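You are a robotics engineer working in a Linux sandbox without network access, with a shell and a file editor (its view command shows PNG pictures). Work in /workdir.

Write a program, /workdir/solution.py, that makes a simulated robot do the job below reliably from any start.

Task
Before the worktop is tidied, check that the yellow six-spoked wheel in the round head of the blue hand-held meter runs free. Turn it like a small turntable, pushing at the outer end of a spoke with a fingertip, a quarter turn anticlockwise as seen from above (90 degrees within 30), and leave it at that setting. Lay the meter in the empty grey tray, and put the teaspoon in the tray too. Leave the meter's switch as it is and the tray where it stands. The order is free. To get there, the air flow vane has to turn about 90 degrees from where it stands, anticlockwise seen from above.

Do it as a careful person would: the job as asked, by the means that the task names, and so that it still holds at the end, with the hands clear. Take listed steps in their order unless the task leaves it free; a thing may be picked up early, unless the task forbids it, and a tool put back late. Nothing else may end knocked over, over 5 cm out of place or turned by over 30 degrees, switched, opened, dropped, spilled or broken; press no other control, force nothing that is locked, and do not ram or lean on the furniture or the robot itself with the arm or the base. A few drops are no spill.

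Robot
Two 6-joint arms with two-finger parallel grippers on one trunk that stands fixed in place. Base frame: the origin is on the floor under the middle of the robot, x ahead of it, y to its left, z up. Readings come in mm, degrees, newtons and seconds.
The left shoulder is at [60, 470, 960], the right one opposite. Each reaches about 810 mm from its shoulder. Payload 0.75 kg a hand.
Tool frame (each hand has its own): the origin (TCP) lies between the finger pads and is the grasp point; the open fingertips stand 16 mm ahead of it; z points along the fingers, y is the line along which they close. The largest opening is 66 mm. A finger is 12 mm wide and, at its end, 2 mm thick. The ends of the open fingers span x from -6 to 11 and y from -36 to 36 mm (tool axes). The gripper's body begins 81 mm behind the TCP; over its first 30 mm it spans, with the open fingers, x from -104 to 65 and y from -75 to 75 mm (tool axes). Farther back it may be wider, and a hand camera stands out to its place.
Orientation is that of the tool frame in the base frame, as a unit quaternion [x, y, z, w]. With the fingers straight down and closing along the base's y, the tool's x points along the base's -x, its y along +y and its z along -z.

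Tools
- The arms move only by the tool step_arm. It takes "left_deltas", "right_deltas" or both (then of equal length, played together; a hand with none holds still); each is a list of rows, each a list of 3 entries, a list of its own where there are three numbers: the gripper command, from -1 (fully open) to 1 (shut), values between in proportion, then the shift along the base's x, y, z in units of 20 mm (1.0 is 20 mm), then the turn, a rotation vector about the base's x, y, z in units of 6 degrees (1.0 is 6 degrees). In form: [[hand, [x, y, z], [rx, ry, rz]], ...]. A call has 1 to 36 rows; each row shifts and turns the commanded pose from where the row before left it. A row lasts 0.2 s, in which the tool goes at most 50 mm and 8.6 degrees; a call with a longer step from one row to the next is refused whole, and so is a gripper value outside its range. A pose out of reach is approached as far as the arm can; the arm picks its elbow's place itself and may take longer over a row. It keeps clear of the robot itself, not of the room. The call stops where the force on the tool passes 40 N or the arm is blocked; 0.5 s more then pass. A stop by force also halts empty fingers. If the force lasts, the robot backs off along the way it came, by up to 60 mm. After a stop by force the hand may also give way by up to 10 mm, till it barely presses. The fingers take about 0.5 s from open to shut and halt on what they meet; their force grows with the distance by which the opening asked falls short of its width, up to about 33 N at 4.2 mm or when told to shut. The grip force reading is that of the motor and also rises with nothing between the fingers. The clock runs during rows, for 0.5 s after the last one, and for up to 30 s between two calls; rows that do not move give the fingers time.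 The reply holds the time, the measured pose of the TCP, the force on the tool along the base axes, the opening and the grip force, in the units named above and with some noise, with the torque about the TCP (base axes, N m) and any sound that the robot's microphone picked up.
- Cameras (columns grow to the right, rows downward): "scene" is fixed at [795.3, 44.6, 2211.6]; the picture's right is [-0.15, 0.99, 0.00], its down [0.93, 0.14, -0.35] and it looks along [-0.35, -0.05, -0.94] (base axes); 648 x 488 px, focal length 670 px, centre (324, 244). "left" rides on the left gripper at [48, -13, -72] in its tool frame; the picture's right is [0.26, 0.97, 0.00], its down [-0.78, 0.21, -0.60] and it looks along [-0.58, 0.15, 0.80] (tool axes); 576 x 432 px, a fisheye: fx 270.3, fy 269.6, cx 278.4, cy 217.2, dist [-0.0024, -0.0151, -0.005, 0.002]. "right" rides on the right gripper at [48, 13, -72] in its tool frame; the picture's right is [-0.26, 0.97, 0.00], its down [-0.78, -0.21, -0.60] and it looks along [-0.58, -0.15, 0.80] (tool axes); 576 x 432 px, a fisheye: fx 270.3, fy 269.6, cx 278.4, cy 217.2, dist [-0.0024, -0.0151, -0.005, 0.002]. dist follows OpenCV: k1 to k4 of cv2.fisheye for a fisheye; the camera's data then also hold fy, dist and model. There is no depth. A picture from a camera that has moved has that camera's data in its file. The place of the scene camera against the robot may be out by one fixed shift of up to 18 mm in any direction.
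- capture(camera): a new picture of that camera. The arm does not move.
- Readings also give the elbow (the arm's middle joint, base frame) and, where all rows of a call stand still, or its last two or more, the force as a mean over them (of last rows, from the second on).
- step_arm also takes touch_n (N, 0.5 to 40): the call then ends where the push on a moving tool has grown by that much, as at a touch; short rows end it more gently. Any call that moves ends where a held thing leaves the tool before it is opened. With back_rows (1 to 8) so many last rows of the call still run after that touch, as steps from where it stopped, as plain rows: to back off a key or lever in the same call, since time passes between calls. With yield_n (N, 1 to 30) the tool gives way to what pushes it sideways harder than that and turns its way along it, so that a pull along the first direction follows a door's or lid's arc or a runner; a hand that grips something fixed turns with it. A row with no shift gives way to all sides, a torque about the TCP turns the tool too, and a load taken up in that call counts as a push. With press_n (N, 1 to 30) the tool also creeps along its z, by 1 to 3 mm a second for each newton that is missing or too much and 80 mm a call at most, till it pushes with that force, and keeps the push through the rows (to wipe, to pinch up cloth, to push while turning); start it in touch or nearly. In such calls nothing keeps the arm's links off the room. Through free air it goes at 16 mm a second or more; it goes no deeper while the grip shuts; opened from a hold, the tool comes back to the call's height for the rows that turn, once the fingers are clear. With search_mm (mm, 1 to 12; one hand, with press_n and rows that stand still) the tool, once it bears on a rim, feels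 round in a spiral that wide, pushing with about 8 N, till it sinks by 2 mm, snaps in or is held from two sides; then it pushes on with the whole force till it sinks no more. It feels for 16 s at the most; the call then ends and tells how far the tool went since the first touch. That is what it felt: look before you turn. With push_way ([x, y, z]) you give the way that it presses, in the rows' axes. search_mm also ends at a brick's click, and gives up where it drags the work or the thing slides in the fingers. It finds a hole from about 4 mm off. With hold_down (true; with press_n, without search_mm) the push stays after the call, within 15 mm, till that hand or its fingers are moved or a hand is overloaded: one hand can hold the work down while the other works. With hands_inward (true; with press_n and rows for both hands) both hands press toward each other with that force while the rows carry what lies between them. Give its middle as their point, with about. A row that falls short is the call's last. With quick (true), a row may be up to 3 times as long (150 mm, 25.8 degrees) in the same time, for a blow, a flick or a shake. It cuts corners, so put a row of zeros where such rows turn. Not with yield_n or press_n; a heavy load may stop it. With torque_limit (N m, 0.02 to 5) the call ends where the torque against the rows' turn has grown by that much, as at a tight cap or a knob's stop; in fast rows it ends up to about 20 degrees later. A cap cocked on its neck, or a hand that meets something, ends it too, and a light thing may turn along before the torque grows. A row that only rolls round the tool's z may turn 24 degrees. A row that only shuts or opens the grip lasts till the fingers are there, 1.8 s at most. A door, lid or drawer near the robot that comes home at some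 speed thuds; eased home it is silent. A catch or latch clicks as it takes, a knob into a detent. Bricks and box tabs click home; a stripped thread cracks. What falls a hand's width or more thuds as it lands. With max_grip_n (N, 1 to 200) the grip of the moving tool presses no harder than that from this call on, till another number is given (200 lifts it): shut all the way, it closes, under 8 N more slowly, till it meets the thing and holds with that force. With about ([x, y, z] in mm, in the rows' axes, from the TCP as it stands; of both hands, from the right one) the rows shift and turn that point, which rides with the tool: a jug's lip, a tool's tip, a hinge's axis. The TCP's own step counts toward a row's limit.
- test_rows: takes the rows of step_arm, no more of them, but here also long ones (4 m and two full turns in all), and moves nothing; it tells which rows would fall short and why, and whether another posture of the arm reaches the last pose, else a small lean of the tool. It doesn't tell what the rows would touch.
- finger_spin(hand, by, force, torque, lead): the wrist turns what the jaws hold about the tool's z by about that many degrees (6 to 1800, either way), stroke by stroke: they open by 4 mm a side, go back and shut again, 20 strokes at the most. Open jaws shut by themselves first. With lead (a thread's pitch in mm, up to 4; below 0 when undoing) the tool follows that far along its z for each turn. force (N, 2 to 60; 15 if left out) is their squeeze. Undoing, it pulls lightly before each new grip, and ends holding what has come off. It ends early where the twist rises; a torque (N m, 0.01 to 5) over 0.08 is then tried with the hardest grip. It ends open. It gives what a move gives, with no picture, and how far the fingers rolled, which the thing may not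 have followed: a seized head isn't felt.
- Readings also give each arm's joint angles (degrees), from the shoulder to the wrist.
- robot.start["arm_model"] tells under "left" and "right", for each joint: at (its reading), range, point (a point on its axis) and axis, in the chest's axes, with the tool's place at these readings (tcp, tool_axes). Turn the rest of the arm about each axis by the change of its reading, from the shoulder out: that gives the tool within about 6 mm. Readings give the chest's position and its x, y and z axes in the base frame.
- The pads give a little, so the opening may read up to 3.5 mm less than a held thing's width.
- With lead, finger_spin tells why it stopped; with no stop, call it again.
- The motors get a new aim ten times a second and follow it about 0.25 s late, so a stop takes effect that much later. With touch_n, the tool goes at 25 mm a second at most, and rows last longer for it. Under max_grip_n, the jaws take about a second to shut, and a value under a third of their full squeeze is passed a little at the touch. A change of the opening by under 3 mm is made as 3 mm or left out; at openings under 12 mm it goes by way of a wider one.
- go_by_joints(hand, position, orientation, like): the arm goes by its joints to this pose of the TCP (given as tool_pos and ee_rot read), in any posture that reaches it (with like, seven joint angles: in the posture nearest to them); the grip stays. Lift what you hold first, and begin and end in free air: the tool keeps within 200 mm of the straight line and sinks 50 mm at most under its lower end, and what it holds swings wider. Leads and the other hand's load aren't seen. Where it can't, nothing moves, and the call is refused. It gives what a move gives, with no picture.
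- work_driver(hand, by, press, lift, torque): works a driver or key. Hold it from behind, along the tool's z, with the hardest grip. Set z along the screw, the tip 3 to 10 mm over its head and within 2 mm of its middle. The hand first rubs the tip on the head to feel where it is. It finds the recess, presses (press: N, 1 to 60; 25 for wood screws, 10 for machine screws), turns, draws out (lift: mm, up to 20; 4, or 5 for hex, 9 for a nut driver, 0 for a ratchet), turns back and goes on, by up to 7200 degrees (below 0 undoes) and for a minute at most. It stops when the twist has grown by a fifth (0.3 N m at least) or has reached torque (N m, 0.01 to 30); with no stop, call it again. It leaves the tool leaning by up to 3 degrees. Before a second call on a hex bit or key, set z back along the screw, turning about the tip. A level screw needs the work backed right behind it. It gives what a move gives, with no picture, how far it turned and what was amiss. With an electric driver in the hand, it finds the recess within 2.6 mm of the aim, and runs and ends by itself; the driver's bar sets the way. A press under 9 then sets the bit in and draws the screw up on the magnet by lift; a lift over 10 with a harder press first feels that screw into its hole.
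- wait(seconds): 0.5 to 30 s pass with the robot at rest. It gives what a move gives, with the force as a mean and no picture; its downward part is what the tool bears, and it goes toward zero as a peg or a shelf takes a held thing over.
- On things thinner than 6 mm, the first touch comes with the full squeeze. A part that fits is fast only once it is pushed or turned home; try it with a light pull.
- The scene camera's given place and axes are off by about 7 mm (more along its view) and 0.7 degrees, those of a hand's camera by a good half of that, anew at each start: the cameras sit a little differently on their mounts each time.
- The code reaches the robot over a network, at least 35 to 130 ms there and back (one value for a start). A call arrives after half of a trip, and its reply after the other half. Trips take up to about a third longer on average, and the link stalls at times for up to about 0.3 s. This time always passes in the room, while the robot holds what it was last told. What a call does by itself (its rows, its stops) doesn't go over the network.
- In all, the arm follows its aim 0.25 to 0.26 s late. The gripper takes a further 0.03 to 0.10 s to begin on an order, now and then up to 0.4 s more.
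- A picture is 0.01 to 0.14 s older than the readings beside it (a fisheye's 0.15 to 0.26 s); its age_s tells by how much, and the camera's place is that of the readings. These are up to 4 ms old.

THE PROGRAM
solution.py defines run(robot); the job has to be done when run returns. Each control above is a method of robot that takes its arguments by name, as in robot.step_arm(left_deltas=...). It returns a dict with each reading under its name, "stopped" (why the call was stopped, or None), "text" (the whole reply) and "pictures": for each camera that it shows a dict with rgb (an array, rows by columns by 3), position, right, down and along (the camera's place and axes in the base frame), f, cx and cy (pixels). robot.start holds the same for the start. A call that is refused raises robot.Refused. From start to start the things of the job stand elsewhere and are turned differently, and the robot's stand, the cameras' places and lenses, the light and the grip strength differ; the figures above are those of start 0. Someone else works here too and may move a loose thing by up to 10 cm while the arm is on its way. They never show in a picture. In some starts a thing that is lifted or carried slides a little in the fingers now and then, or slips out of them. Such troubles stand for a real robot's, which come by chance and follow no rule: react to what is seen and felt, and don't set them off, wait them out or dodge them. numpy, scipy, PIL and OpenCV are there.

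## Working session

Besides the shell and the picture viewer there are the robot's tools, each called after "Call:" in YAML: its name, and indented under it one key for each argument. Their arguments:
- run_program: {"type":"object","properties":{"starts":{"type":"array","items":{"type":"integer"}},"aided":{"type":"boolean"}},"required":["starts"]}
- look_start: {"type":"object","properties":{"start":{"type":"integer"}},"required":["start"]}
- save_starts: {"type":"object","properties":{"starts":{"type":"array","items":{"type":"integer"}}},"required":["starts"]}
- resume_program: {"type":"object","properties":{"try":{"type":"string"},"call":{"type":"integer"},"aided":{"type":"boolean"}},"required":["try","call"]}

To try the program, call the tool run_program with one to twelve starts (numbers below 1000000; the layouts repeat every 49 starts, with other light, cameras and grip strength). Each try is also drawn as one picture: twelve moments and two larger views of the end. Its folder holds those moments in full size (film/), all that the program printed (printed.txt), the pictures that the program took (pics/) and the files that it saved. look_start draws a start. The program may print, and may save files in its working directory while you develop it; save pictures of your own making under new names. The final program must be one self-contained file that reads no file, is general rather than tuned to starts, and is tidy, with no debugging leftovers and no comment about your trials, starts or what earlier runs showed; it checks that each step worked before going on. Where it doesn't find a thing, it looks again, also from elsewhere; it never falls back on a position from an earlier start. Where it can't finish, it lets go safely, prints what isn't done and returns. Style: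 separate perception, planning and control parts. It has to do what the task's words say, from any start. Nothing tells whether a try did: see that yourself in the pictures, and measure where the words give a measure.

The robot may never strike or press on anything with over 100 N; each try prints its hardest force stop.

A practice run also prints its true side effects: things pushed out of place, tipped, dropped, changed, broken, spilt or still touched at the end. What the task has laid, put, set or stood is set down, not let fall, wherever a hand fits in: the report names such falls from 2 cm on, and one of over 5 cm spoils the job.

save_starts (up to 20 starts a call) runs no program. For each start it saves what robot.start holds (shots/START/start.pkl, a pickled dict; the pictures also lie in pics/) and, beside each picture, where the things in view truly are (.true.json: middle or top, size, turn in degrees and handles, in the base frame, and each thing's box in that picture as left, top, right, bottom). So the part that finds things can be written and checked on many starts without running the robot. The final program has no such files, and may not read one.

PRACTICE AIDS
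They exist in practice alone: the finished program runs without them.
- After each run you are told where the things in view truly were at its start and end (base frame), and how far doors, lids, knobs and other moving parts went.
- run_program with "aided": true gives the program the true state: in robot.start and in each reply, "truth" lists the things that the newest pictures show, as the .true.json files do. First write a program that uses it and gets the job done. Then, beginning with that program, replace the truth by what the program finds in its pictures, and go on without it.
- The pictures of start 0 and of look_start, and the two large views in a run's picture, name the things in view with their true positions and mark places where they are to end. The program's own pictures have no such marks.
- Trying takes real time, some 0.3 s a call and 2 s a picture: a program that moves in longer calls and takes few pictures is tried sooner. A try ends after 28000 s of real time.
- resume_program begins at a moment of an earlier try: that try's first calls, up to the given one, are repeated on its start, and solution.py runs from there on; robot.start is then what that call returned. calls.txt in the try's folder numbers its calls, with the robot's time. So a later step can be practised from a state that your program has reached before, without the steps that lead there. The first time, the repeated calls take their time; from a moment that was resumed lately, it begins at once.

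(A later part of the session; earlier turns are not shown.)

```bash
cd /workdir && ls && wc -l src/*.py && cat src/a_head.py src/b_view.py
```

```text
an1.py
an2.py
build.py
cam.py
core.py
ed.py
ev.sh
explib.py
geo1.py
geo2.py
geo3.py
jl.py
jp.py
kin.py
lp.py
mont.py
old
p1.py
p2.py
p3.py
p4.py
p5.py
pics
q1.py
q2.py
runs
shots
showlog.py
solution.py
src
start0
summ.py
t1.py
tol.py
tr.sh
trace.py
v1.py
v2.py
v3.py
view
x1.py
x2.py
x3.py
x4.py
x5.py
x6.py
  168 src/a_head.py
  294 src/b_view.py
  104 src/c_meter.py
  109 src/d_world.py
  129 src/e_kin.py
  184 src/f_plan.py
  123 src/g_arm.py
  352 src/h_job.py
 1463 total
"""Turn the air flow meter's wheel a quarter turn, then lay the meter and the teaspoon in the tray.

Lengths are in mm and angles in degrees. A pose is a 4 x 4 matrix, or a stack of them. The frame of
a thing has its origin under the thing's middle on the surface it lies on, x along its length, z up.
"""
import copy
import itertools
from collections import Counter, defaultdict, namedtuple
from functools import cached_property, partial, reduce

import cv2
import numpy as np
from scipy import ndimage
from scipy.spatial.transform import Rotation

# ======================================================================================
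# Shapes and sizes
# ======================================================================================

WORKTOP_Z = 915.0
WORK_X, WORK_Y = (200.0, 760.0), (-680.0, 680.0)
WHEEL_TURN, WHEEL_TOLERANCE = 90.0, 30.0

# A thing is made of boxes (x from, x to, y from, y to, top). The meter's x points to its round
# head, the spoon's to its bowl.
Shape = namedtuple("Shape", "name boxes")
BODY, HEAD, SWITCH = (-89, 33, -27, 27, 28), (33, 89, -28, 28, 19.6), (-72, -46, -9, 9, 52)
METER = Shape("meter", (BODY, HEAD, SWITCH))
SPOON = Shape("teaspoon", ((-70, 25, -4.5, 4.5, 14), (25, 70, -14.5, 14.5, 12)))
TRAY = Shape("tray", ((-110, 110, 75, 80, 40), (-110, 110, -80, -75, 40),
                      (105, 110, -80, 80, 40), (-110, -105, -80, 80, 40)))
TRAY_OUTSIDE, TRAY_INSIDE, TRAY_TOP, TRAY_FLOOR = np.array([110.0, 80.0]), np.array([105.0, 75.0]), 40.0, 3.0
LEAST_LIKENESS = {METER: 0.2, SPOON: 0.35, TRAY: 0.3}

DISPLAY_X, DISPLAY_HALF_WIDTH = (-13.6, 12.6), 21.5
HUB = np.array([61.0, 0.0, 10.6])
RING_INNER, RING_OUTER, RING_TOP = 23.7, 27.8, 19.6
SPOKE_LENGTH, SPOKE_HALF_WIDTH, SPOKE_PITCH = 20.1, 3.65, 60.0
BOWL, BOWL_HALF = np.array([47.5, 0.0, 8.0]), np.array([22.5, 14.5, 0.0])

# Hand, in the tool frame. A finger is a wedge that ends in a thin edge along x.
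FULL_OPENING = 66.0
TIP_Z, TIP_X, TIP_INSET = 16.0, (-0.7, 8.7), 0.6
CAMERA_MOUNT = {
    "left": ([48.2, -12.9, -71.6], [0.256, 0.9667, 0.0], [-0.577, 0.153, 0.8023]),
    "right": ([48.3, 12.9, -71.8], [-0.256, 0.9667, 0.0], [-0.577, -0.153, 0.8023]),
}

# How a thing is held: where along it and with the fingertips how high, the opening and the greatest
# sideways lean for taking it and for letting go, and the openings that mean it is in the hand.
Grip = namedtuple("Grip", "along tip_height take release held")
Handling = namedtuple("Handling", "opening lean")
GRIPS = {METER: Grip((-8, -22, 6), 7.0, Handling(FULL_OPENING, 7.0), Handling(63.0, 14.0), (48.0, 60.0)),
         SPOON: Grip((-15, -30), 0.0, Handling(30.0, 10.0), Handling(20.0, 26.0), (1.5, 12.0))}
PUSH_OPENING, PUSH_RADIUS = 22.0, 16.0
CARRY_MARGIN = 14.0
CARRY_HEIGHT = TRAY_TOP + CARRY_MARGIN
CLUTTER_HEIGHT, CLUTTER_MARGIN = 60.0, 28.0

# Near full stretch, the joints' friction reads as a large force that stops the arm.
LEAST_SLACK, GOOD_SLACK = 20.0, 38.0
MOST_BEND, HOVER_TIP = 122.0, 9.0
FREE_HEIGHT, LOOKOUT_HEIGHT = 100.0, 150.0
PARK = np.array([250.0, 560.0, 1130.0])
MOST_ROUNDS, MOST_FAILURES = 24, 5


class Trouble(Exception):
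    """A step did not work."""


# ======================================================================================
# Geometry
# ======================================================================================

def pose(position=(0, 0, 0), rotation=np.eye(3)):
    position = np.asarray(position, float)
    result = np.zeros(np.broadcast_shapes(position.shape[:-1], rotation.shape[:-2]) + (4, 4))
    result[..., :3, :3], result[..., :3, 3], result[..., 3, 3] = rotation, position, 1
    return result


def turn(vector):
    """Rotation matrix of a rotation vector."""
    return Rotation.from_rotvec(np.radians(vector)).as_matrix()


def turn_between(start, end):
    """Rotation vector that takes one pose's axes to another's."""
    return np.degrees(Rotation.from_matrix(end[:3, :3] @ start[:3, :3].T).as_rotvec())


def flat_pose(x, y, yaw, z=WORKTOP_Z):
    return pose(np.stack(np.broadcast_arrays(x, y, z), -1), turn(np.multiply.outer(yaw, [0, 0, 1])))


def yaw_of(frame):
    return np.degrees(np.arctan2(frame[..., 1, 0], frame[..., 0, 0]))


def tilt_of(frame):
    return np.degrees(np.arccos(np.clip(frame[..., 2, 2], -1, 1)))


def apply(frame, points):
    """Points of a frame in the frame outside it; a stack of frames gives a stack of point sets."""
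    points = np.asarray(points, float)
    shift = frame[..., None, :3, 3] if frame.ndim > 2 and points.ndim > 1 else frame[..., :3, 3]
    return points @ np.swapaxes(frame[..., :3, :3], -1, -2) + shift


def inverse(frame):
    return np.linalg.inv(frame)


def raised(frame, height):
    return pose([0, 0, height]) @ frame


def nudged(frame, change, about=(0, 0, 0)):
    """The pose shifted by change[:3] and turned by change[3:6] about a point, all in its own axes."""
    rotation = turn(change[..., 3:6])
    return frame @ pose(change[..., :3] + np.asarray(about) - rotation @ about, rotation)


def distance(first, second):
    return np.linalg.norm(first[..., :3, 3] - second[..., :3, 3], axis=-1)


def heading(angle):
    angle = np.radians(angle)
    return np.stack([np.cos(angle), np.sin(angle), np.zeros_like(angle)], -1)


def wrap(angle, period=360.0):
    return (angle + period / 2) % period - period / 2


def unit(vectors):
    return vectors / np.maximum(np.linalg.norm(vectors, axis=-1, keepdims=True), 1e-9)


def ramp(values, zero, one):
    return np.clip((values - zero) / (one - zero), 0, 1)


def grid(*axes):
    return np.array(list(itertools.product(*axes)), float)


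def border(x0, x1, y0, y1, heights, spacing):
    """Points round a rectangle, at each of the heights."""
    xs, ys = (np.linspace(low, high, int(np.ceil((high - low) / spacing)) + 1) for low, high in ((x0, x1), (y0, y1)))
    return np.r_[grid(xs, (y0, y1), heights), grid((x0, x1), ys, heights)]


def footprint(shape):
    return np.concatenate([border(*box[:4], [0], 14) for box in shape.boxes])


def finger_corners(height, opening, sign):
    """Corners of a finger's cross-section at a height above its tip, those on its back first."""
    pad = opening / 2 - TIP_INSET
    xs = TIP_X[0] - 0.36 * height, TIP_X[1] + 0.22 * height + 0.5 * max(height - 45, 0)
    ys = pad + 1.5 + 0.35 * min(height, 50), pad + 0.05 * height
    return np.array([[x, sign * y, TIP_Z - height] for y in ys for x in xs])


# ======================================================================================
# Perception
# ======================================================================================

class View:
    """A picture with its camera's pose, and the part of it that nothing known hides."""

    def __init__(self, picture, camera=None):
        if camera is None:
            axes = np.array([picture["right"], picture["down"], picture["along"]]).T
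            camera = pose(picture["position"], Rotation.from_matrix(axes).as_matrix())
        self.picture, self.camera = picture, camera
        self.fisheye = picture.get("model") == "fisheye"
        self.focal = np.array([picture["f"], picture.get("fy", picture["f"])])
        self.centre = np.array([picture["cx"], picture["cy"]])
        self.rgb = cv2.GaussianBlur(np.asarray(picture["rgb"], np.float32), (0, 0), 0.7)
        rows, columns = self.rgb.shape[:2]
        self.free = np.zeros((rows, columns), np.uint8)
        self.free[4:-4, 4:-4] = 1
        if self.fisheye:
            self.free &= cv2.circle(np.zeros_like(self.free), (columns // 2, rows // 2), int(0.478 * columns), 1, -1)

    def project(self, points):
        local = apply(inverse(self.camera), points)
        if not self.fisheye:
            return self.centre + self.focal * local[..., :2] / local[..., 2:]
        radius = np.maximum(np.hypot(local[..., 0], local[..., 1]), 1e-9)
        angle = np.minimum(np.arctan2(radius, local[..., 2]), 1.5)
        bent = angle * np.polyval([*self.picture["dist"][::-1], 1.0], angle ** 2)
        return self.centre + self.focal * local[..., :2] * (bent / radius)[..., None]

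    def scale(self, point):
        """Pixels to a millimetre at a point."""
        return self.focal[0] / np.linalg.norm(point - self.camera[:3, 3], axis=-1)

    def hide(self, points):
        """Leave out the part of the picture that a convex body with these corners covers."""
        hull = cv2.convexHull(self.project(points).round().astype(np.int32))
        cv2.polylines(cv2.fillConvexPoly(self.free, hull, 0), [hull], True, 0, 5)

    def hide_fingers(self, tool, opening):
        for sign, height in itertools.product((1, -1), range(0, 80, 10)):
            piece = apply(tool, np.r_[finger_corners(height, opening, sign), finger_corners(height + 10, opening, sign)])
            if apply(inverse(self.camera), piece)[:, 2].min() > 8:
                self.hide(piece)

    def hide_thing(self, shape, frame):
        self.hide(apply(frame, np.concatenate([border(*box[:4], (0, box[4]), 20) for box in shape.boxes])))

    def at(self, image, points):
        """An image's values where these points appear."""
        pixels = np.clip(self.project(points) + 0.5, 0, np.array(image.shape[1::-1]) - 1).astype(int)
        return image[pixels[..., 1], pixels[..., 0]]

    def sees(self, points):
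        return self.at(self.free, points) > 0

    @cached_property
    def wood(self):
        """The worktop's colour in this picture."""
        red, green, blue = self.rgb.transpose(2, 0, 1)
        warmth = (red - blue) / (red + blue + 8)
        wooden = (warmth > 0.1) & (warmth < 0.45) & (green > 50)
        return np.median(self.rgb[wooden], 0) if wooden.sum() > 500 else np.array([150.0, 124.0, 90.0])

    @cached_property
    def tint(self):
        """Blueness beside the worktop: wood is near 0, grey near 0.5, blue over 1, yellow under -1."""
        logs = np.log((self.rgb + 6) / (self.wood + 6))
        return logs[..., 2] - logs[..., 0]

    @cached_property
    def shade(self):
        """Brightness beside the worktop's."""
        return self.rgb[..., 1] / self.wood[1]

    @cached_property
    def woodiness(self):
        return ramp(self.tint, 0.34, 0.18) * ramp(self.tint, -0.8, -0.5)


class Pattern:
    """What a thing looks like. Each part is (points, an image that should be 1 where they appear,
    weight); the first part lies round the anchor."""

    def __init__(self, view, anchor, parts):
        self.view, self.anchor = view, np.asarray(anchor, float) * [1, 1, 0]
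        self.parts = [(points, np.where(view.free, image, 0.5), weight) for points, image, weight in parts]

    def likeness(self, frames, parts=None):
        return np.prod([self.view.at(image, apply(frames, points)).mean(-1) ** weight
                        for points, image, weight in self.parts[:parts]], axis=0)

    def refine(self, guess, spread):
        """The best pose near a guess, and its likeness. spread is how far off the guess may be, in
        shifts along and turns about its own axes."""
        random, spread = np.random.default_rng(0), np.asarray(spread, float)
        changes = random.uniform(-1, 1, (3000, 6))
        for _ in range(7):
            frames = nudged(guess, changes * spread)
            scores = self.likeness(frames)
            order = np.argsort(-scores * np.exp(-0.03 * (changes ** 2).sum(1)))
            best = changes[order[:30]]
            scatter = 1.5 * np.cov(best.T) + 1e-4 * np.eye(6)
            changes = np.r_[best, random.multivariate_normal(best.mean(0), scatter, 500)]
        return frames[order[0]], scores[order[0]]

    def search(self, spots, avoid=()):
        """The best pose with the anchor near one of the spots and away from the poses to avoid,
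        and its likeness."""
        spots = spots[self.view.sees(spots) & (self.view.scale(spots) > 0.3)]
        if not len(spots):
            return None, 0.0
        scores = self.likeness(pose(spots - self.anchor), 1)
        spots = spots[np.argsort(-scores)[:min((scores >= 0.7 * scores.max()).sum() + 100, 2500)]]
        frames = (pose(spots)[:, None] @ flat_pose(0, 0, np.arange(0, 360, 6.0), 0)).reshape(-1, 4, 4)
        frames = frames @ pose(-self.anchor)
        scores = np.concatenate([self.likeness(some) for some in np.array_split(frames, 30)])
        for place in avoid:
            scores[distance(frames, place) < 35] = 0
        found = []
        for _ in range(3):
            frame = frames[scores.argmax()]
            scores[distance(frames, frame) < 35] = 0
            found.append(self.refine(frame, [8, 8, 10, 0, 0, 6]))
        return max(found, key=lambda result: result[1])


def meter_pattern(view):
    blue, yellow = ramp(view.tint, 0.75, 1.05), ramp(view.tint, -0.4, -0.8)
    angles = np.arange(0, 360, 20.0)
    wheel = HUB + np.concatenate([radius * heading(angles + radius) for radius in (4, 9, 13)])
    body = np.r_[grid((-82, -70, -58, -46, -34, -18, 17, 28), (-21, -15, 15, 21), [BODY[4]]),
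                 HUB * [1, 1, 0] + [0, 0, RING_TOP] + 25.7 * heading(angles)]
    around = np.r_[border(-95, 95, -33, 33, (0, 24), 24), grid((-9, 0, 8), (-17, -6, 6, 17), [BODY[4]])]
    return Pattern(view, HUB, [(wheel, yellow, 1), (body, blue, 1), (around, 1 - blue, 1)])


def tray_sides(eye):
    """Each side of the tray: the ends of its rim, its outward direction and whether an eye at this
    point of the tray's frame sees the wall from outside."""
    corners = np.r_[TRAY_OUTSIDE, TRAY_TOP] * np.array([[1, -1, 1], [1, 1, 1], [-1, 1, 1], [-1, -1, 1]])
    for index, outward in enumerate(heading(np.arange(0, 360, 90.0))):
        yield corners[[index, (index + 1) % 4]], outward, (eye - corners[index]) @ outward > 0


def tray_pattern(view, guess=None):
    grey = ramp(view.shade, 0.27, 0.42) * ramp(view.shade, 1.25, 1.0) * (1 - view.woodiness)
    floor = np.concatenate([radius * heading(np.arange(0, 360, 30.0)) for radius in (25, 60)]) + [0, 0, TRAY_TOP]
    eye = np.zeros(3) if guess is None else apply(inverse(guess), view.camera[:3, 3])
    inside, around = [], []
    for ends, outward, facing in tray_sides(eye):
        rim = np.linspace(*ends, 10)[1:-1]
        for margin in (3, 9, 15):
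            inside.extend(rim - margin * outward)
            around.extend(rim * [1, 1, not facing] + margin * outward)
    return Pattern(view, (0, 0, 0), [(floor, 0.4 + 0.6 * grey, 1), (np.array(inside), 1 - view.woodiness, 3),
                                     (np.array(around), view.woodiness, 1)])


def spoon_pattern(view, near, on_wood):
    """On the worktop, polished steel lacks the wood's colour; in the tray, it is lighter or darker
    than the ground round it."""
    window = 2 * int(np.clip(30 * view.scale(near), 8, 60)) + 1
    ground = cv2.medianBlur(view.rgb.astype(np.uint8), window).astype(np.float32)
    if on_wood:
        colour = np.maximum(ground[..., 0] - ground[..., 2], 0.15 * (view.wood[0] - view.wood[2]))
        steel = ramp((view.rgb[..., 0] - view.rgb[..., 2]) / colour, 0.88, 0.5)
    else:
        steel = ramp(np.abs(np.log((view.rgb[..., 1] + 15) / (ground[..., 1] + 15))), 0.1, 0.3)
    steel *= ramp(np.abs(view.tint), 1.1, 0.8)
    if on_wood:
        steel *= ground[..., 0] - ground[..., 2] > 0.1 * (ground[..., 0] + ground[..., 2])
    angles, xs = np.arange(0, 360, 20.0), np.linspace(-67, 20, 16)
    bowl = BOWL + np.concatenate([share * BOWL_HALF * heading(angles) for share in (0.4, 0.85)])
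    middle = np.c_[xs, 0 * xs, np.interp(xs, (-70, 0, 25), (2, 11, 10))]
    width = np.outer(np.interp(xs, (-40, 10), (4.2, 2.1)), (0, 1, 0))
    handle = np.r_[middle - 0.5 * width, middle + 0.5 * width]
    around = np.r_[middle + width + (0, 4, 0), middle - width - (0, 4, 0), grid((-75, -80), (-2, 2), [2]),
                   BOWL + (BOWL_HALF + (4, 4, 0)) * heading(np.arange(-150, 151, 20.0))]
    plain = (1 - steel) * (view.woodiness if on_wood else 1)
    return Pattern(view, BOWL, [(bowl, steel, 1), (handle, steel, 1), (around, plain, 2)])


class Outline:
    """Points on a thing's edges, each with the edge's direction, its outward side and the
    index of the picture channel that drops across it."""

    def __init__(self):
        self.points, self.tangents, self.outward = np.empty((3, 0, 3))
        self.channel = np.empty(0, int)

    def add(self, points, tangents, outward, channel):
        self.points = np.r_[self.points, points]
        self.tangents = np.r_[self.tangents, np.broadcast_to(tangents, points.shape)]
        self.outward = np.r_[self.outward, np.broadcast_to(outward, points.shape)]
        self.channel = np.r_[self.channel, np.full(len(points), channel)]

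    def add_line(self, start, end, outward, channel, count):
        start, end = np.asarray(start, float), np.asarray(end, float)
        shares = np.linspace(0.12, 0.88, count)[:, None]
        self.add(start + shares * (end - start), unit(end - start), outward, channel)

    def in_picture(self, view, frame):
        """Pixels of the points, and the outward normals of the edges there."""
        pixels = view.project(apply(frame, self.points))
        along = view.project(apply(frame, self.points + 0.1 * self.tangents)) - pixels
        normals = unit(along[:, ::-1] * [1, -1])
        outward = view.project(apply(frame, self.points + 0.1 * self.outward)) - pixels
        return pixels, normals * np.where((normals * outward).sum(1) < 0, -1, 1)[:, None]

    def profiles(self, channels, pixels):
        """Channel values at pixels, which are indexed by the outline's points first."""
        values = np.zeros(pixels.shape[:-1])
        for index in np.unique(self.channel):
            chosen = pixels[self.channel == index]
            values[self.channel == index] = ndimage.map_coordinates(
                channels[index], [chosen[..., 1], chosen[..., 0]], order=1, mode="nearest")
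        return values


def fit_outline(view, channels, model, showing, spread, reaches, contrast):
    """Fit a model to the picture's edges.

    model(change) gives an outline and its pose, showing(outline, pose) the points that are in sight.
    spread is the change to be expected in each parameter, reaches are the search distances in
    pixels, round by round. Returns the change and which points lie on an edge.
    """
    spread = np.asarray(spread, float)
    change = np.zeros(len(spread))

    def pixels_at(values):
        outline, frame = model(values)
        return view.project(apply(frame, outline.points))

    for reach in reaches:
        outline, frame = model(change)
        pixels, normals = outline.in_picture(view, frame)
        offsets = np.arange(-reach - 0.75, reach + 0.76, 0.25)
        values = outline.profiles(channels, pixels[:, None] + offsets[:, None] * normals[:, None])
        drops, offsets = values[:, :-6] - values[:, 6:], offsets[3:-3]
        best = (drops * (1 - 0.4 * (offsets / reach) ** 2)).argmax(1)
        near = np.abs(offsets - offsets[best, None]) <= 1.5
        peak = np.where(near, drops, 0).max(1)
        weights = np.where(near, np.maximum(drops - 0.7 * peak[:, None], 0), 0)
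        misses = (weights * offsets).sum(1) / np.maximum(weights.sum(1), 1e-9)
        found = showing(outline, frame) & (peak > contrast) & (np.abs(misses) < reach - 0.25)
        slopes = np.stack([((pixels_at(change + 0.01 * step) - pixels) * normals).sum(1) / 0.01
                           for step in np.eye(len(spread))], 1)
        step, noise = np.zeros(len(spread)), max(0.5, reach / 4)
        for _ in range(6):
            trust = found / (noise ** 2 + (misses - slopes @ step) ** 2)
            step = np.linalg.solve(slopes.T @ (slopes * trust[:, None]) + np.diag(spread ** -2),
                                   slopes.T @ (trust * misses) - change / spread ** 2)
        change = change + step
    return change, found & (np.abs(misses - slopes @ step) < 1.0)


def edge_scores(view, channels, outline, frames, showing, limit):
    """How well the outline lies on edges at each of several nearby poses."""
    _, normals = outline.in_picture(view, frames[len(frames) // 2])
    pixels = view.project(apply(frames, outline.points)).swapaxes(0, 1)
    drops = (outline.profiles(channels, pixels - 2 * normals[:, None])
             - outline.profiles(channels, pixels + 2 * normals[:, None]))
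    return np.clip(drops[showing], -limit, limit).mean(0) / limit


def nominal_mount(side):
    position, right, along = (np.array(vector) for vector in CAMERA_MOUNT[side])
    return pose(position, Rotation.from_matrix(np.c_[right, np.cross(along, right), along]).as_matrix())


def measure_mount(picture, side):
    """The hand camera's pose in the tool frame, from the outline of the open fingers.
    Also returns the share of that outline that was found."""
    outline = Outline()
    heights = np.linspace(1.5, 24, 14)[:, None]
    for sign in (1, -1):
        pad = sign * (FULL_OPENING / 2 - TIP_INSET)
        for corner, slope, outward in (([TIP_X[1], sign * 35.3, TIP_Z], [0.21, sign * 0.42, -1], [1, 0, 0]),
                                       ([TIP_X[0], pad, TIP_Z], [-0.35, sign * 0.1, -1], [-1, -sign, 0])):
            outline.add(corner + heights * slope, slope, outward, 0)
        outline.add_line([TIP_X[0] + 1, pad, TIP_Z], [TIP_X[1] - 1, pad, TIP_Z], [0, -sign, 1], 0, 7)
    view = View(picture, nominal_mount(side))
    darkness = -view.rgb.max(2)
    everywhere = np.ones(len(outline.points), bool)
    frames = pose(grid(np.arange(-9, 9.1, 0.75), np.arange(-7.5, 7.6, 0.75), np.arange(-10, 10.1, 2)))
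    start = frames[edge_scores(view, [-np.log(25 - darkness)], outline, frames, everywhere, 0.6).argmax()]
    eye = view.camera[:3, 3]
    change, found = fit_outline(view, [darkness], lambda values: (outline, nudged(start, values, eye)),
                                lambda *_: everywhere, [3, 3, 3, 0.15, 0.15, 0.15], (5, 3, 2, 2), 12)
    return inverse(nudged(start, change, eye)) @ view.camera, found.mean()
```

```bash
cd /workdir && cat src/c_meter.py src/d_world.py src/e_kin.py
```

```text
DISPLAY, SPOKES, RING_INSIDE, RING_OUTSIDE = range(4)


def meter_outline(wheel):
    outline = Outline()
    (x0, x1), half, z = DISPLAY_X, DISPLAY_HALF_WIDTH, BODY[4] + 0.3
    for x, sign in ((x0, -1), (x1, 1)):
        outline.add_line([x, -half, z], [x, half, z], [sign, 0, 0], DISPLAY, 12)
        outline.add_line([x0, sign * half, z], [x1, sign * half, z], [0, sign, 0], DISPLAY, 8)
    for angle in wheel + np.arange(0, 360, SPOKE_PITCH):
        along, across = heading(angle), heading(angle + 90)
        end, half = HUB + SPOKE_LENGTH * along, SPOKE_HALF_WIDTH * across
        for sign in (1, -1):
            outline.add_line(HUB + 8.5 * along + sign * half, end + sign * half, sign * across, SPOKES, 5)
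        outline.add_line(end - 0.8 * half, end + 0.8 * half, along, SPOKES, 3)
    angles = np.arange(0, 360, 7.5)
    middle = np.r_[HUB[:2], RING_TOP]
    outline.add(middle + RING_INNER * heading(angles), heading(angles + 90), -heading(angles), RING_INSIDE)
    outline.add(middle + RING_OUTER * heading(angles), heading(angles + 90), heading(angles), RING_OUTSIDE)
    return outline


class MeterFit:
    """The meter's pose and its wheel's angle (known up to a spoke pitch), fitted to the edges near
    a guess. spread is how far off the guess may be in shift, tilt and yaw."""

    def __init__(self, view, guess, spread):
        self.view = view
        red, green, blue = view.rgb.transpose(2, 0, 1)
        self.channels = [red, (red + green) / 2 - 0.5 * blue, blue, blue - red]
        shift, tilt, yaw = spread
        start, wheel = self.search(guess, shift)
        first = float(np.clip(3 * view.scale(apply(start, HUB)), 3, 7))

        def model(change):
            return meter_outline(wheel + change[6]), nudged(start, change, HUB)

        change, found = fit_outline(view, self.channels, model, self.showing, [shift] * 3 + [tilt, tilt, yaw, 8],
                                    (first, first, 4, 3, 2, 2), 8)
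        outline, self.pose = model(change)
        self.wheel = wheel + change[6]
        self.found = np.bincount(outline.channel[found], minlength=4)
        self.share = found.sum() / max(self.showing(outline, self.pose).sum(), 1)
        self.wheel_seen = self.share > 0.55 and self.found[SPOKES] >= 14
        self.body_seen = self.share > 0.55 and self.found[DISPLAY] >= 14

    def showing(self, outline, frame):
        """Which outline points are hidden neither by the meter itself nor by the fingers."""
        points = outline.points
        rays = apply(inverse(frame), self.view.camera[:3, 3]) - points

        def crossing(z):
            return points + rays * ((z - points[:, 2]) / rays[:, 2])[:, None]

        under_rim = np.linalg.norm(crossing(RING_TOP)[:, :2] - HUB[:2], axis=1) > RING_INNER - 0.8
        above = crossing(BODY[4])
        under_body = (above[:, 0] < BODY[1]) & (np.abs(above[:, 1]) < BODY[3])
        wall_shows = (rays * outline.outward).sum(1) > 0.05 * rays[:, 2]
        hidden = ((outline.channel == SPOKES) & under_rim) | ((outline.channel != DISPLAY) & under_body)
        hidden |= (outline.channel == RING_OUTSIDE) & (wall_shows | (points[:, 0] < HUB[0] - 15))
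        return ~hidden & self.view.sees(apply(frame, points))

    def search(self, guess, shift):
        """The best shift of the guess and the best angle of the wheel."""
        steps = np.linspace(-1.5 * shift, 1.5 * shift, 11)
        frames = guess @ pose(grid(steps, steps, [-shift, 0, shift]))
        best = (-np.inf, guess, 0.0)
        for angle in np.arange(0, SPOKE_PITCH, 7.5):
            outline = meter_outline(angle)
            showing = self.showing(outline, guess)
            if showing.any():
                scores = edge_scores(self.view, self.channels, outline, frames, showing, 40)
                if scores.max() > best[0]:
                    best = (scores.max(), frames[scores.argmax()], angle)
        return best[1:]


class TrayFit:
    """The tray's pose, fitted to the edges near a guess."""

    def __init__(self, view, guess):
        self.view = view
        greyness = 100 * cv2.GaussianBlur(np.clip(view.tint, -0.15, 0.5), (0, 0), 0.8)
        darkness = -30 * np.log(view.shade + 0.1)
        self.channels = [greyness, darkness, greyness + darkness]
        fits = [self.fit(guess @ pose(shift)) for shift in grid((0, -12, 12), (0, -12, 12), [3])]
        self.share, self.pose, self.found = self.fit(max(fits, key=lambda fit: fit[0])[1])
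        self.seen = self.share > 0.5 and self.found[::2].max() >= 5 and self.found[1::2].max() >= 5

    def fit(self, start):
        """The share of the visible outline that lies on edges, the pose, and the points found on each side."""
        outline, sides = Outline(), []
        for index, (ends, outward, facing) in enumerate(tray_sides(apply(inverse(start), self.view.camera[:3, 3]))):
            for height, channel in ((0, 0), (1, 1)) if facing else ((1, 2),):
                outline.add_line(*(ends * [1, 1, height]), outward, channel, 24)
                sides += [index] * 24

        def showing(_, frame):
            return self.view.sees(apply(frame, outline.points))

        change, found = fit_outline(self.view, self.channels, lambda values: (outline, nudged(start, values)),
                                    showing, [6, 6, 5, 2, 2, 3], (12, 8, 5, 3, 2), 5)
        fitted = nudged(start, change)
        return found.sum() / (showing(outline, fitted).sum() + 5), fitted, np.bincount(np.array(sides)[found], minlength=4)


Sighting = namedtuple("Sighting", "pose spoke")


def search_for(shape, view, avoid=(), around=None, in_tray=False):
    """Look for a thing all over the worktop, or round a pose. Returns its pose, or None."""
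    spacing = 10 if shape is TRAY else 5
    spots = grid(np.arange(*WORK_X, spacing), np.arange(*WORK_Y, spacing), [WORKTOP_Z])
    if around is not None:
        spots = spots[np.linalg.norm(spots - around[:3, 3], axis=1) < 170]
    if shape is SPOON:
        pattern = spoon_pattern(view, spots[view.scale(spots).argmax()], not in_tray)
    else:
        pattern = meter_pattern(view) if shape is METER else tray_pattern(view, around)
    frame, likeness = pattern.search(spots, avoid)
    return flat_pose(*frame[:2, 3], yaw_of(frame)) if likeness > LEAST_LIKENESS[shape] else None


def measure(shape, view, guess, spread, in_tray=False):
    """A thing's pose in a hand camera's picture near a guess and, for the meter, the angle of a
    spoke. spread is how far off the guess may be in shift, tilt and yaw. None if it is not there."""
    shift, tilt, yaw = spread
    if shape is SPOON:
        pattern = spoon_pattern(view, guess[:3, 3], not in_tray)
        frame, likeness = pattern.refine(guess, [shift, shift, 0, 0, 0, yaw])
        return Sighting(frame, None) if likeness > LEAST_LIKENESS[shape] else None
    if shift > 8:
        pattern = meter_pattern(view) if shape is METER else tray_pattern(view, guess)
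        guess, _ = pattern.refine(guess, [shift, shift, 12, tilt, tilt, yaw])
        spread = (4, 3, 2)
    if shape is TRAY:
        fit = TrayFit(view, guess)
        return Sighting(fit.pose, None) if fit.seen else None
    fit = MeterFit(view, guess, spread)
    return Sighting(fit.pose, fit.wheel if fit.wheel_seen else None) if fit.wheel_seen or fit.body_seen else None


class Wheel:
    """How far the wheel has turned. Its spokes are alike, so it is followed in small steps."""

    def __init__(self):
        self.first, self.turned = None, 0.0

    def note(self, spoke, expected=0.0):
        if self.first is None:
            self.first = spoke
        self.turned += expected + wrap(spoke - self.spoke - expected, SPOKE_PITCH)

    @property
    def spoke(self):
        return self.first + self.turned

    @property
    def lacking(self):
        return WHEEL_TURN - self.turned


class World:
    """Where the things are, and what else stands on the worktop."""

    CELL, CORNER, CELLS = 5.0, np.array([100.0, -800.0]), (170, 320)

    def __init__(self):
        self.poses = {}
        self.room = self.footing = np.zeros(self.CELLS)

    def update(self, shape, frame):
        """Note a thing's pose. What lies in the tray keeps its place in it."""
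        if shape is TRAY:
            change = frame @ inverse(self.poses[TRAY])
            self.poses.update({other: change @ self.poses[other] for other in (METER, SPOON) if self.in_tray(other)})
        self.poses[shape] = frame

    def map_worktop(self, view):
        """Measure for each cell how far off other things are (room), and bare wood ends (footing)."""
        cells = np.insert(self.CORNER + self.CELL * np.indices(self.CELLS).transpose(1, 2, 0), 2, WORKTOP_Z, 2)
        in_picture = view.sees(cells)
        for shape, frame in self.poses.items():
            view.hide_thing(shape, frame)
        covered = ndimage.binary_dilation(in_picture & ~view.sees(cells), iterations=2)
        wooden = in_picture & (view.at(view.woodiness, cells) > 0.5)
        bare = wooden & (view.at(view.shade, cells) > 0.6)
        wide = ndimage.binary_opening(bare, iterations=2)
        patches, _ = ndimage.label(wide | covered)
        largest = wide & (patches == 1 + np.bincount(patches[wide], minlength=2)[1:].argmax())
        worktop = np.zeros(self.CELLS, np.uint8)
        if largest.any():
            cv2.fillConvexPoly(worktop, cv2.convexHull(cv2.findNonZero(largest.astype(np.uint8))), 1)
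        worktop = ndimage.binary_erosion(worktop, iterations=2)
        self.room = self.CELL * ndimage.distance_transform_edt(~ndimage.binary_opening(worktop & ~wooden & ~covered))
        self.footing = self.CELL * ndimage.distance_transform_edt(worktop & ~ndimage.binary_opening(~bare & ~covered))

    def at(self, layer, points):
        cells = np.clip((points[..., :2] - self.CORNER) / self.CELL + 0.5, 0, np.array(self.CELLS) - 1).astype(int)
        return layer[cells[..., 0], cells[..., 1]]

    def obstacles(self, without):
        return [(box, frame) for shape, frame in self.poses.items() if shape is not without for box in shape.boxes]

    def clutter_gap(self, points):
        """How far points are beside the unknown things, and how far above them."""
        return np.maximum(self.at(self.room, points) - CLUTTER_MARGIN, 0), points[..., 2] - WORKTOP_Z - CLUTTER_HEIGHT

    def over_tray(self, points):
        return (np.abs(apply(inverse(self.poses[TRAY]), points)[..., :2]) < TRAY_OUTSIDE).all(-1)

    def in_tray(self, shape):
        return shape in self.poses and self.over_tray(apply(self.poses[shape], footprint(shape))).all()


# ======================================================================================
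# Planning
# ======================================================================================

class Kinematics:
    """One arm's six moving joints, from the model that the robot gives.

    forward() and solve() deal in poses as the motors read them, all else in true poses. Between the
    two lie a turn about the TCP (skew) and a difference in height (sag), which the camera shows.
    """

    def __init__(self, start, side):
        model = start["arm_model"][side]
        chest = pose(start["chest position"], np.array(start["chest axes"]).T)
        self.moving = [i for i, (low, high) in enumerate(model["range"]) if high > low]
        self.rest = np.array(model["at"])[self.moving]
        self.limits = np.array(model["range"])[self.moving]
        self.points = apply(chest, model["point"])[self.moving]
        self.axes = unit(np.array(model["axis"])[self.moving] @ chest[:3, :3].T)
        self.tool = chest @ pose(model["tcp"], Rotation.from_matrix(np.array(model["tool_axes"]).T).as_matrix())
        self.shoulder, elbow, _, wrist = self.points[1:5]
        self.hand_length = np.linalg.norm(self.tool[:3, 3] - wrist)
        self.upper_arm, self.forearm = np.linalg.norm(elbow - self.shoulder), np.linalg.norm(wrist - elbow)
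        self.arm_length = self.upper_arm + self.forearm
        self.skew, self.sag = np.eye(3), np.zeros(3)

    def as_true(self, reading):
        return pose(reading[:3, 3] + self.sag, self.skew @ reading[:3, :3])

    def as_read(self, tool):
        return pose(tool[:3, 3] - self.sag, self.skew.T @ tool[:3, :3])

    def forward(self, joints):
        """The tool's pose, and how it shifts and turns for a degree of each joint."""
        chain, axes, points = np.eye(4), [], []
        for axis, point, rotation in zip(self.axes, self.points, turn(self.axes * (joints - self.rest)[:, None])):
            axes.append(chain[:3, :3] @ axis)
            points.append(apply(chain, point))
            chain = chain @ pose(point - rotation @ point, rotation)
        tool = chain @ self.tool
        return tool, np.c_[np.radians(np.cross(axes, tool[:3, 3] - np.array(points))), axes].T

    def solve(self, target, joints):
        """Joint angles for a tool pose, near the given ones."""
        joints = np.array(joints, float)
        for _ in range(40):
            tool, slopes = self.forward(joints)
            error = np.r_[target[:3, 3] - tool[:3, 3], turn_between(tool, target)]
            step = np.linalg.solve(slopes.T @ slopes + 1e-4 * np.eye(6), slopes.T @ error)
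            joints += step * min(1, 20 / max(np.abs(step).max(), 1e-9))
            if np.abs(step).max() < 1e-3:
                break
        return joints

    def wrist(self, tools):
        """Where the wrist is, seen from the shoulder."""
        return tools[..., :3, 3] - self.sag - self.hand_length * tools[..., :3, 2] @ self.skew - self.shoulder

    def slack(self, tools):
        """How far the arm is from being stretched straight at these tool poses."""
        return self.arm_length - np.linalg.norm(self.wrist(tools), axis=-1)

    def bend(self, tools):
        """The angle between the forearm and the hand at these tool poses."""
        wrist = self.wrist(tools)
        span = np.linalg.norm(wrist, axis=-1, keepdims=True)
        cosine = np.minimum((self.forearm ** 2 + span ** 2 - self.upper_arm ** 2) / (2 * self.forearm * span), 1)
        rise = np.arcsin(wrist[..., 2:] / span) - np.arccos(cosine)
        forearm = np.cos(rise) * unit(wrist * [1, 1, 0]) + np.sin(rise) * [0, 0, 1]
        return np.degrees(np.arccos(np.clip((forearm * (tools[..., :3, 2] @ self.skew)).sum(-1), -1, 1)))

    def roll(self, tools):
        """Nearly the last joint's angle at these tool poses: 0 with the camera toward the shoulder."""
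        back = self.wrist(tools) * [-1, -1, 0]
        return np.degrees(np.arctan2((back * tools[..., :3, 1]).sum(-1), (back * tools[..., :3, 0]).sum(-1)))

    def turned_for_slack(self, tools, axes, limit):
        """The poses, turned about axes through the TCP as far as it takes to reach them well, up to a limit."""
        gain = np.radians(self.hand_length) * (unit(self.wrist(tools)) * np.cross(axes, tools[..., :3, 2])).sum(-1)
        angles = np.clip(np.maximum(GOOD_SLACK - self.slack(tools), 0) * gain / (gain ** 2 + 0.5), -limit, limit)
        rotations = turn((axes * angles[..., None]).reshape(-1, 3)).reshape(axes.shape + (3,))
        return pose(tools[..., :3, 3], rotations @ tools[..., :3, :3])

    def leaned(self, tools, limit):
        """The poses, leaned toward a finger where that helps to reach them."""
        return self.turned_for_slack(tools, unit(np.cross(tools[..., :3, 1], (0, 0, 1))), limit)

    def tipped(self, tools):
        """The poses, tipped toward the shoulder where that helps to reach them."""
        return self.turned_for_slack(tools, unit(np.cross(self.wrist(tools), (0, 0, 1))), HOVER_TIP)

    def within_reach(self, tool):
        """The pose itself or, if that is out of reach, one tipped and then drawn toward the shoulder."""
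        outward = unit(self.wrist(tool) * [1, 1, 0])
        tip = max(np.clip((LEAST_SLACK - self.slack(tool)) / 3, 0, 6), self.bend(tool) - MOST_BEND)
        tool = pose(tool[:3, 3], turn(tip * np.cross(outward, (0, 0, 1))) @ tool[:3, :3])
        wrist = self.wrist(tool)
        excess = np.hypot(*wrist[:2]) - np.sqrt((self.arm_length - LEAST_SLACK) ** 2 - wrist[2] ** 2)
        return pose(-max(excess, 0) * outward) @ tool

    def path(self, start, end, step):
        """Tool poses on the straight line between two, turning the way round that the last joint allows."""
        paths = []
        for spin in wrap(yaw_of(end) - yaw_of(start)) + np.array([0, -360, 360]):
            spun = turn([0, 0, spin]) @ start[:3, :3]
            lean = turn_between(pose(rotation=spun), end)
            count = np.ceil(max(distance(start, end) / step, (abs(spin) + np.linalg.norm(lean)) / 7, 1))
            shares = np.linspace(0, 1, int(count) + 1)[:, None]
            paths.append(pose(start[:3, 3] + shares * (end[:3, 3] - start[:3, 3]),
                              turn((shares - 1) * [0, 0, spin]) @ turn(shares * lean) @ spun))
        return next((path[1:] for path in paths if np.abs(np.diff(self.roll(path))).max() < 180), paths[0][1:])

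    def lookout(self, point, height):
        """A tool pose from which the hand's camera sees a point on the worktop."""
        back = (self.shoulder - point) * [1, 1, 0]
        for away in range(0, 400, 10):
            tool = pose(np.r_[point[:2], WORKTOP_Z + height] + away * unit(back),
                        hand_down(np.degrees(np.arctan2(back[1], back[0])), min(away / 12, 20)))
            if self.slack(tool) > GOOD_SLACK:
                break
        return tool


def hand_down(yaw, pitch=0.0):
    """Tool axes with the fingers down and the camera on the side that yaw points to; pitch leans
    the hand toward that side."""
    return turn(np.multiply.outer(yaw, [0, 0, 1])) @ turn(np.multiply.outer(pitch, [0, 1, 0])) @ np.diag([1.0, -1, -1])
```

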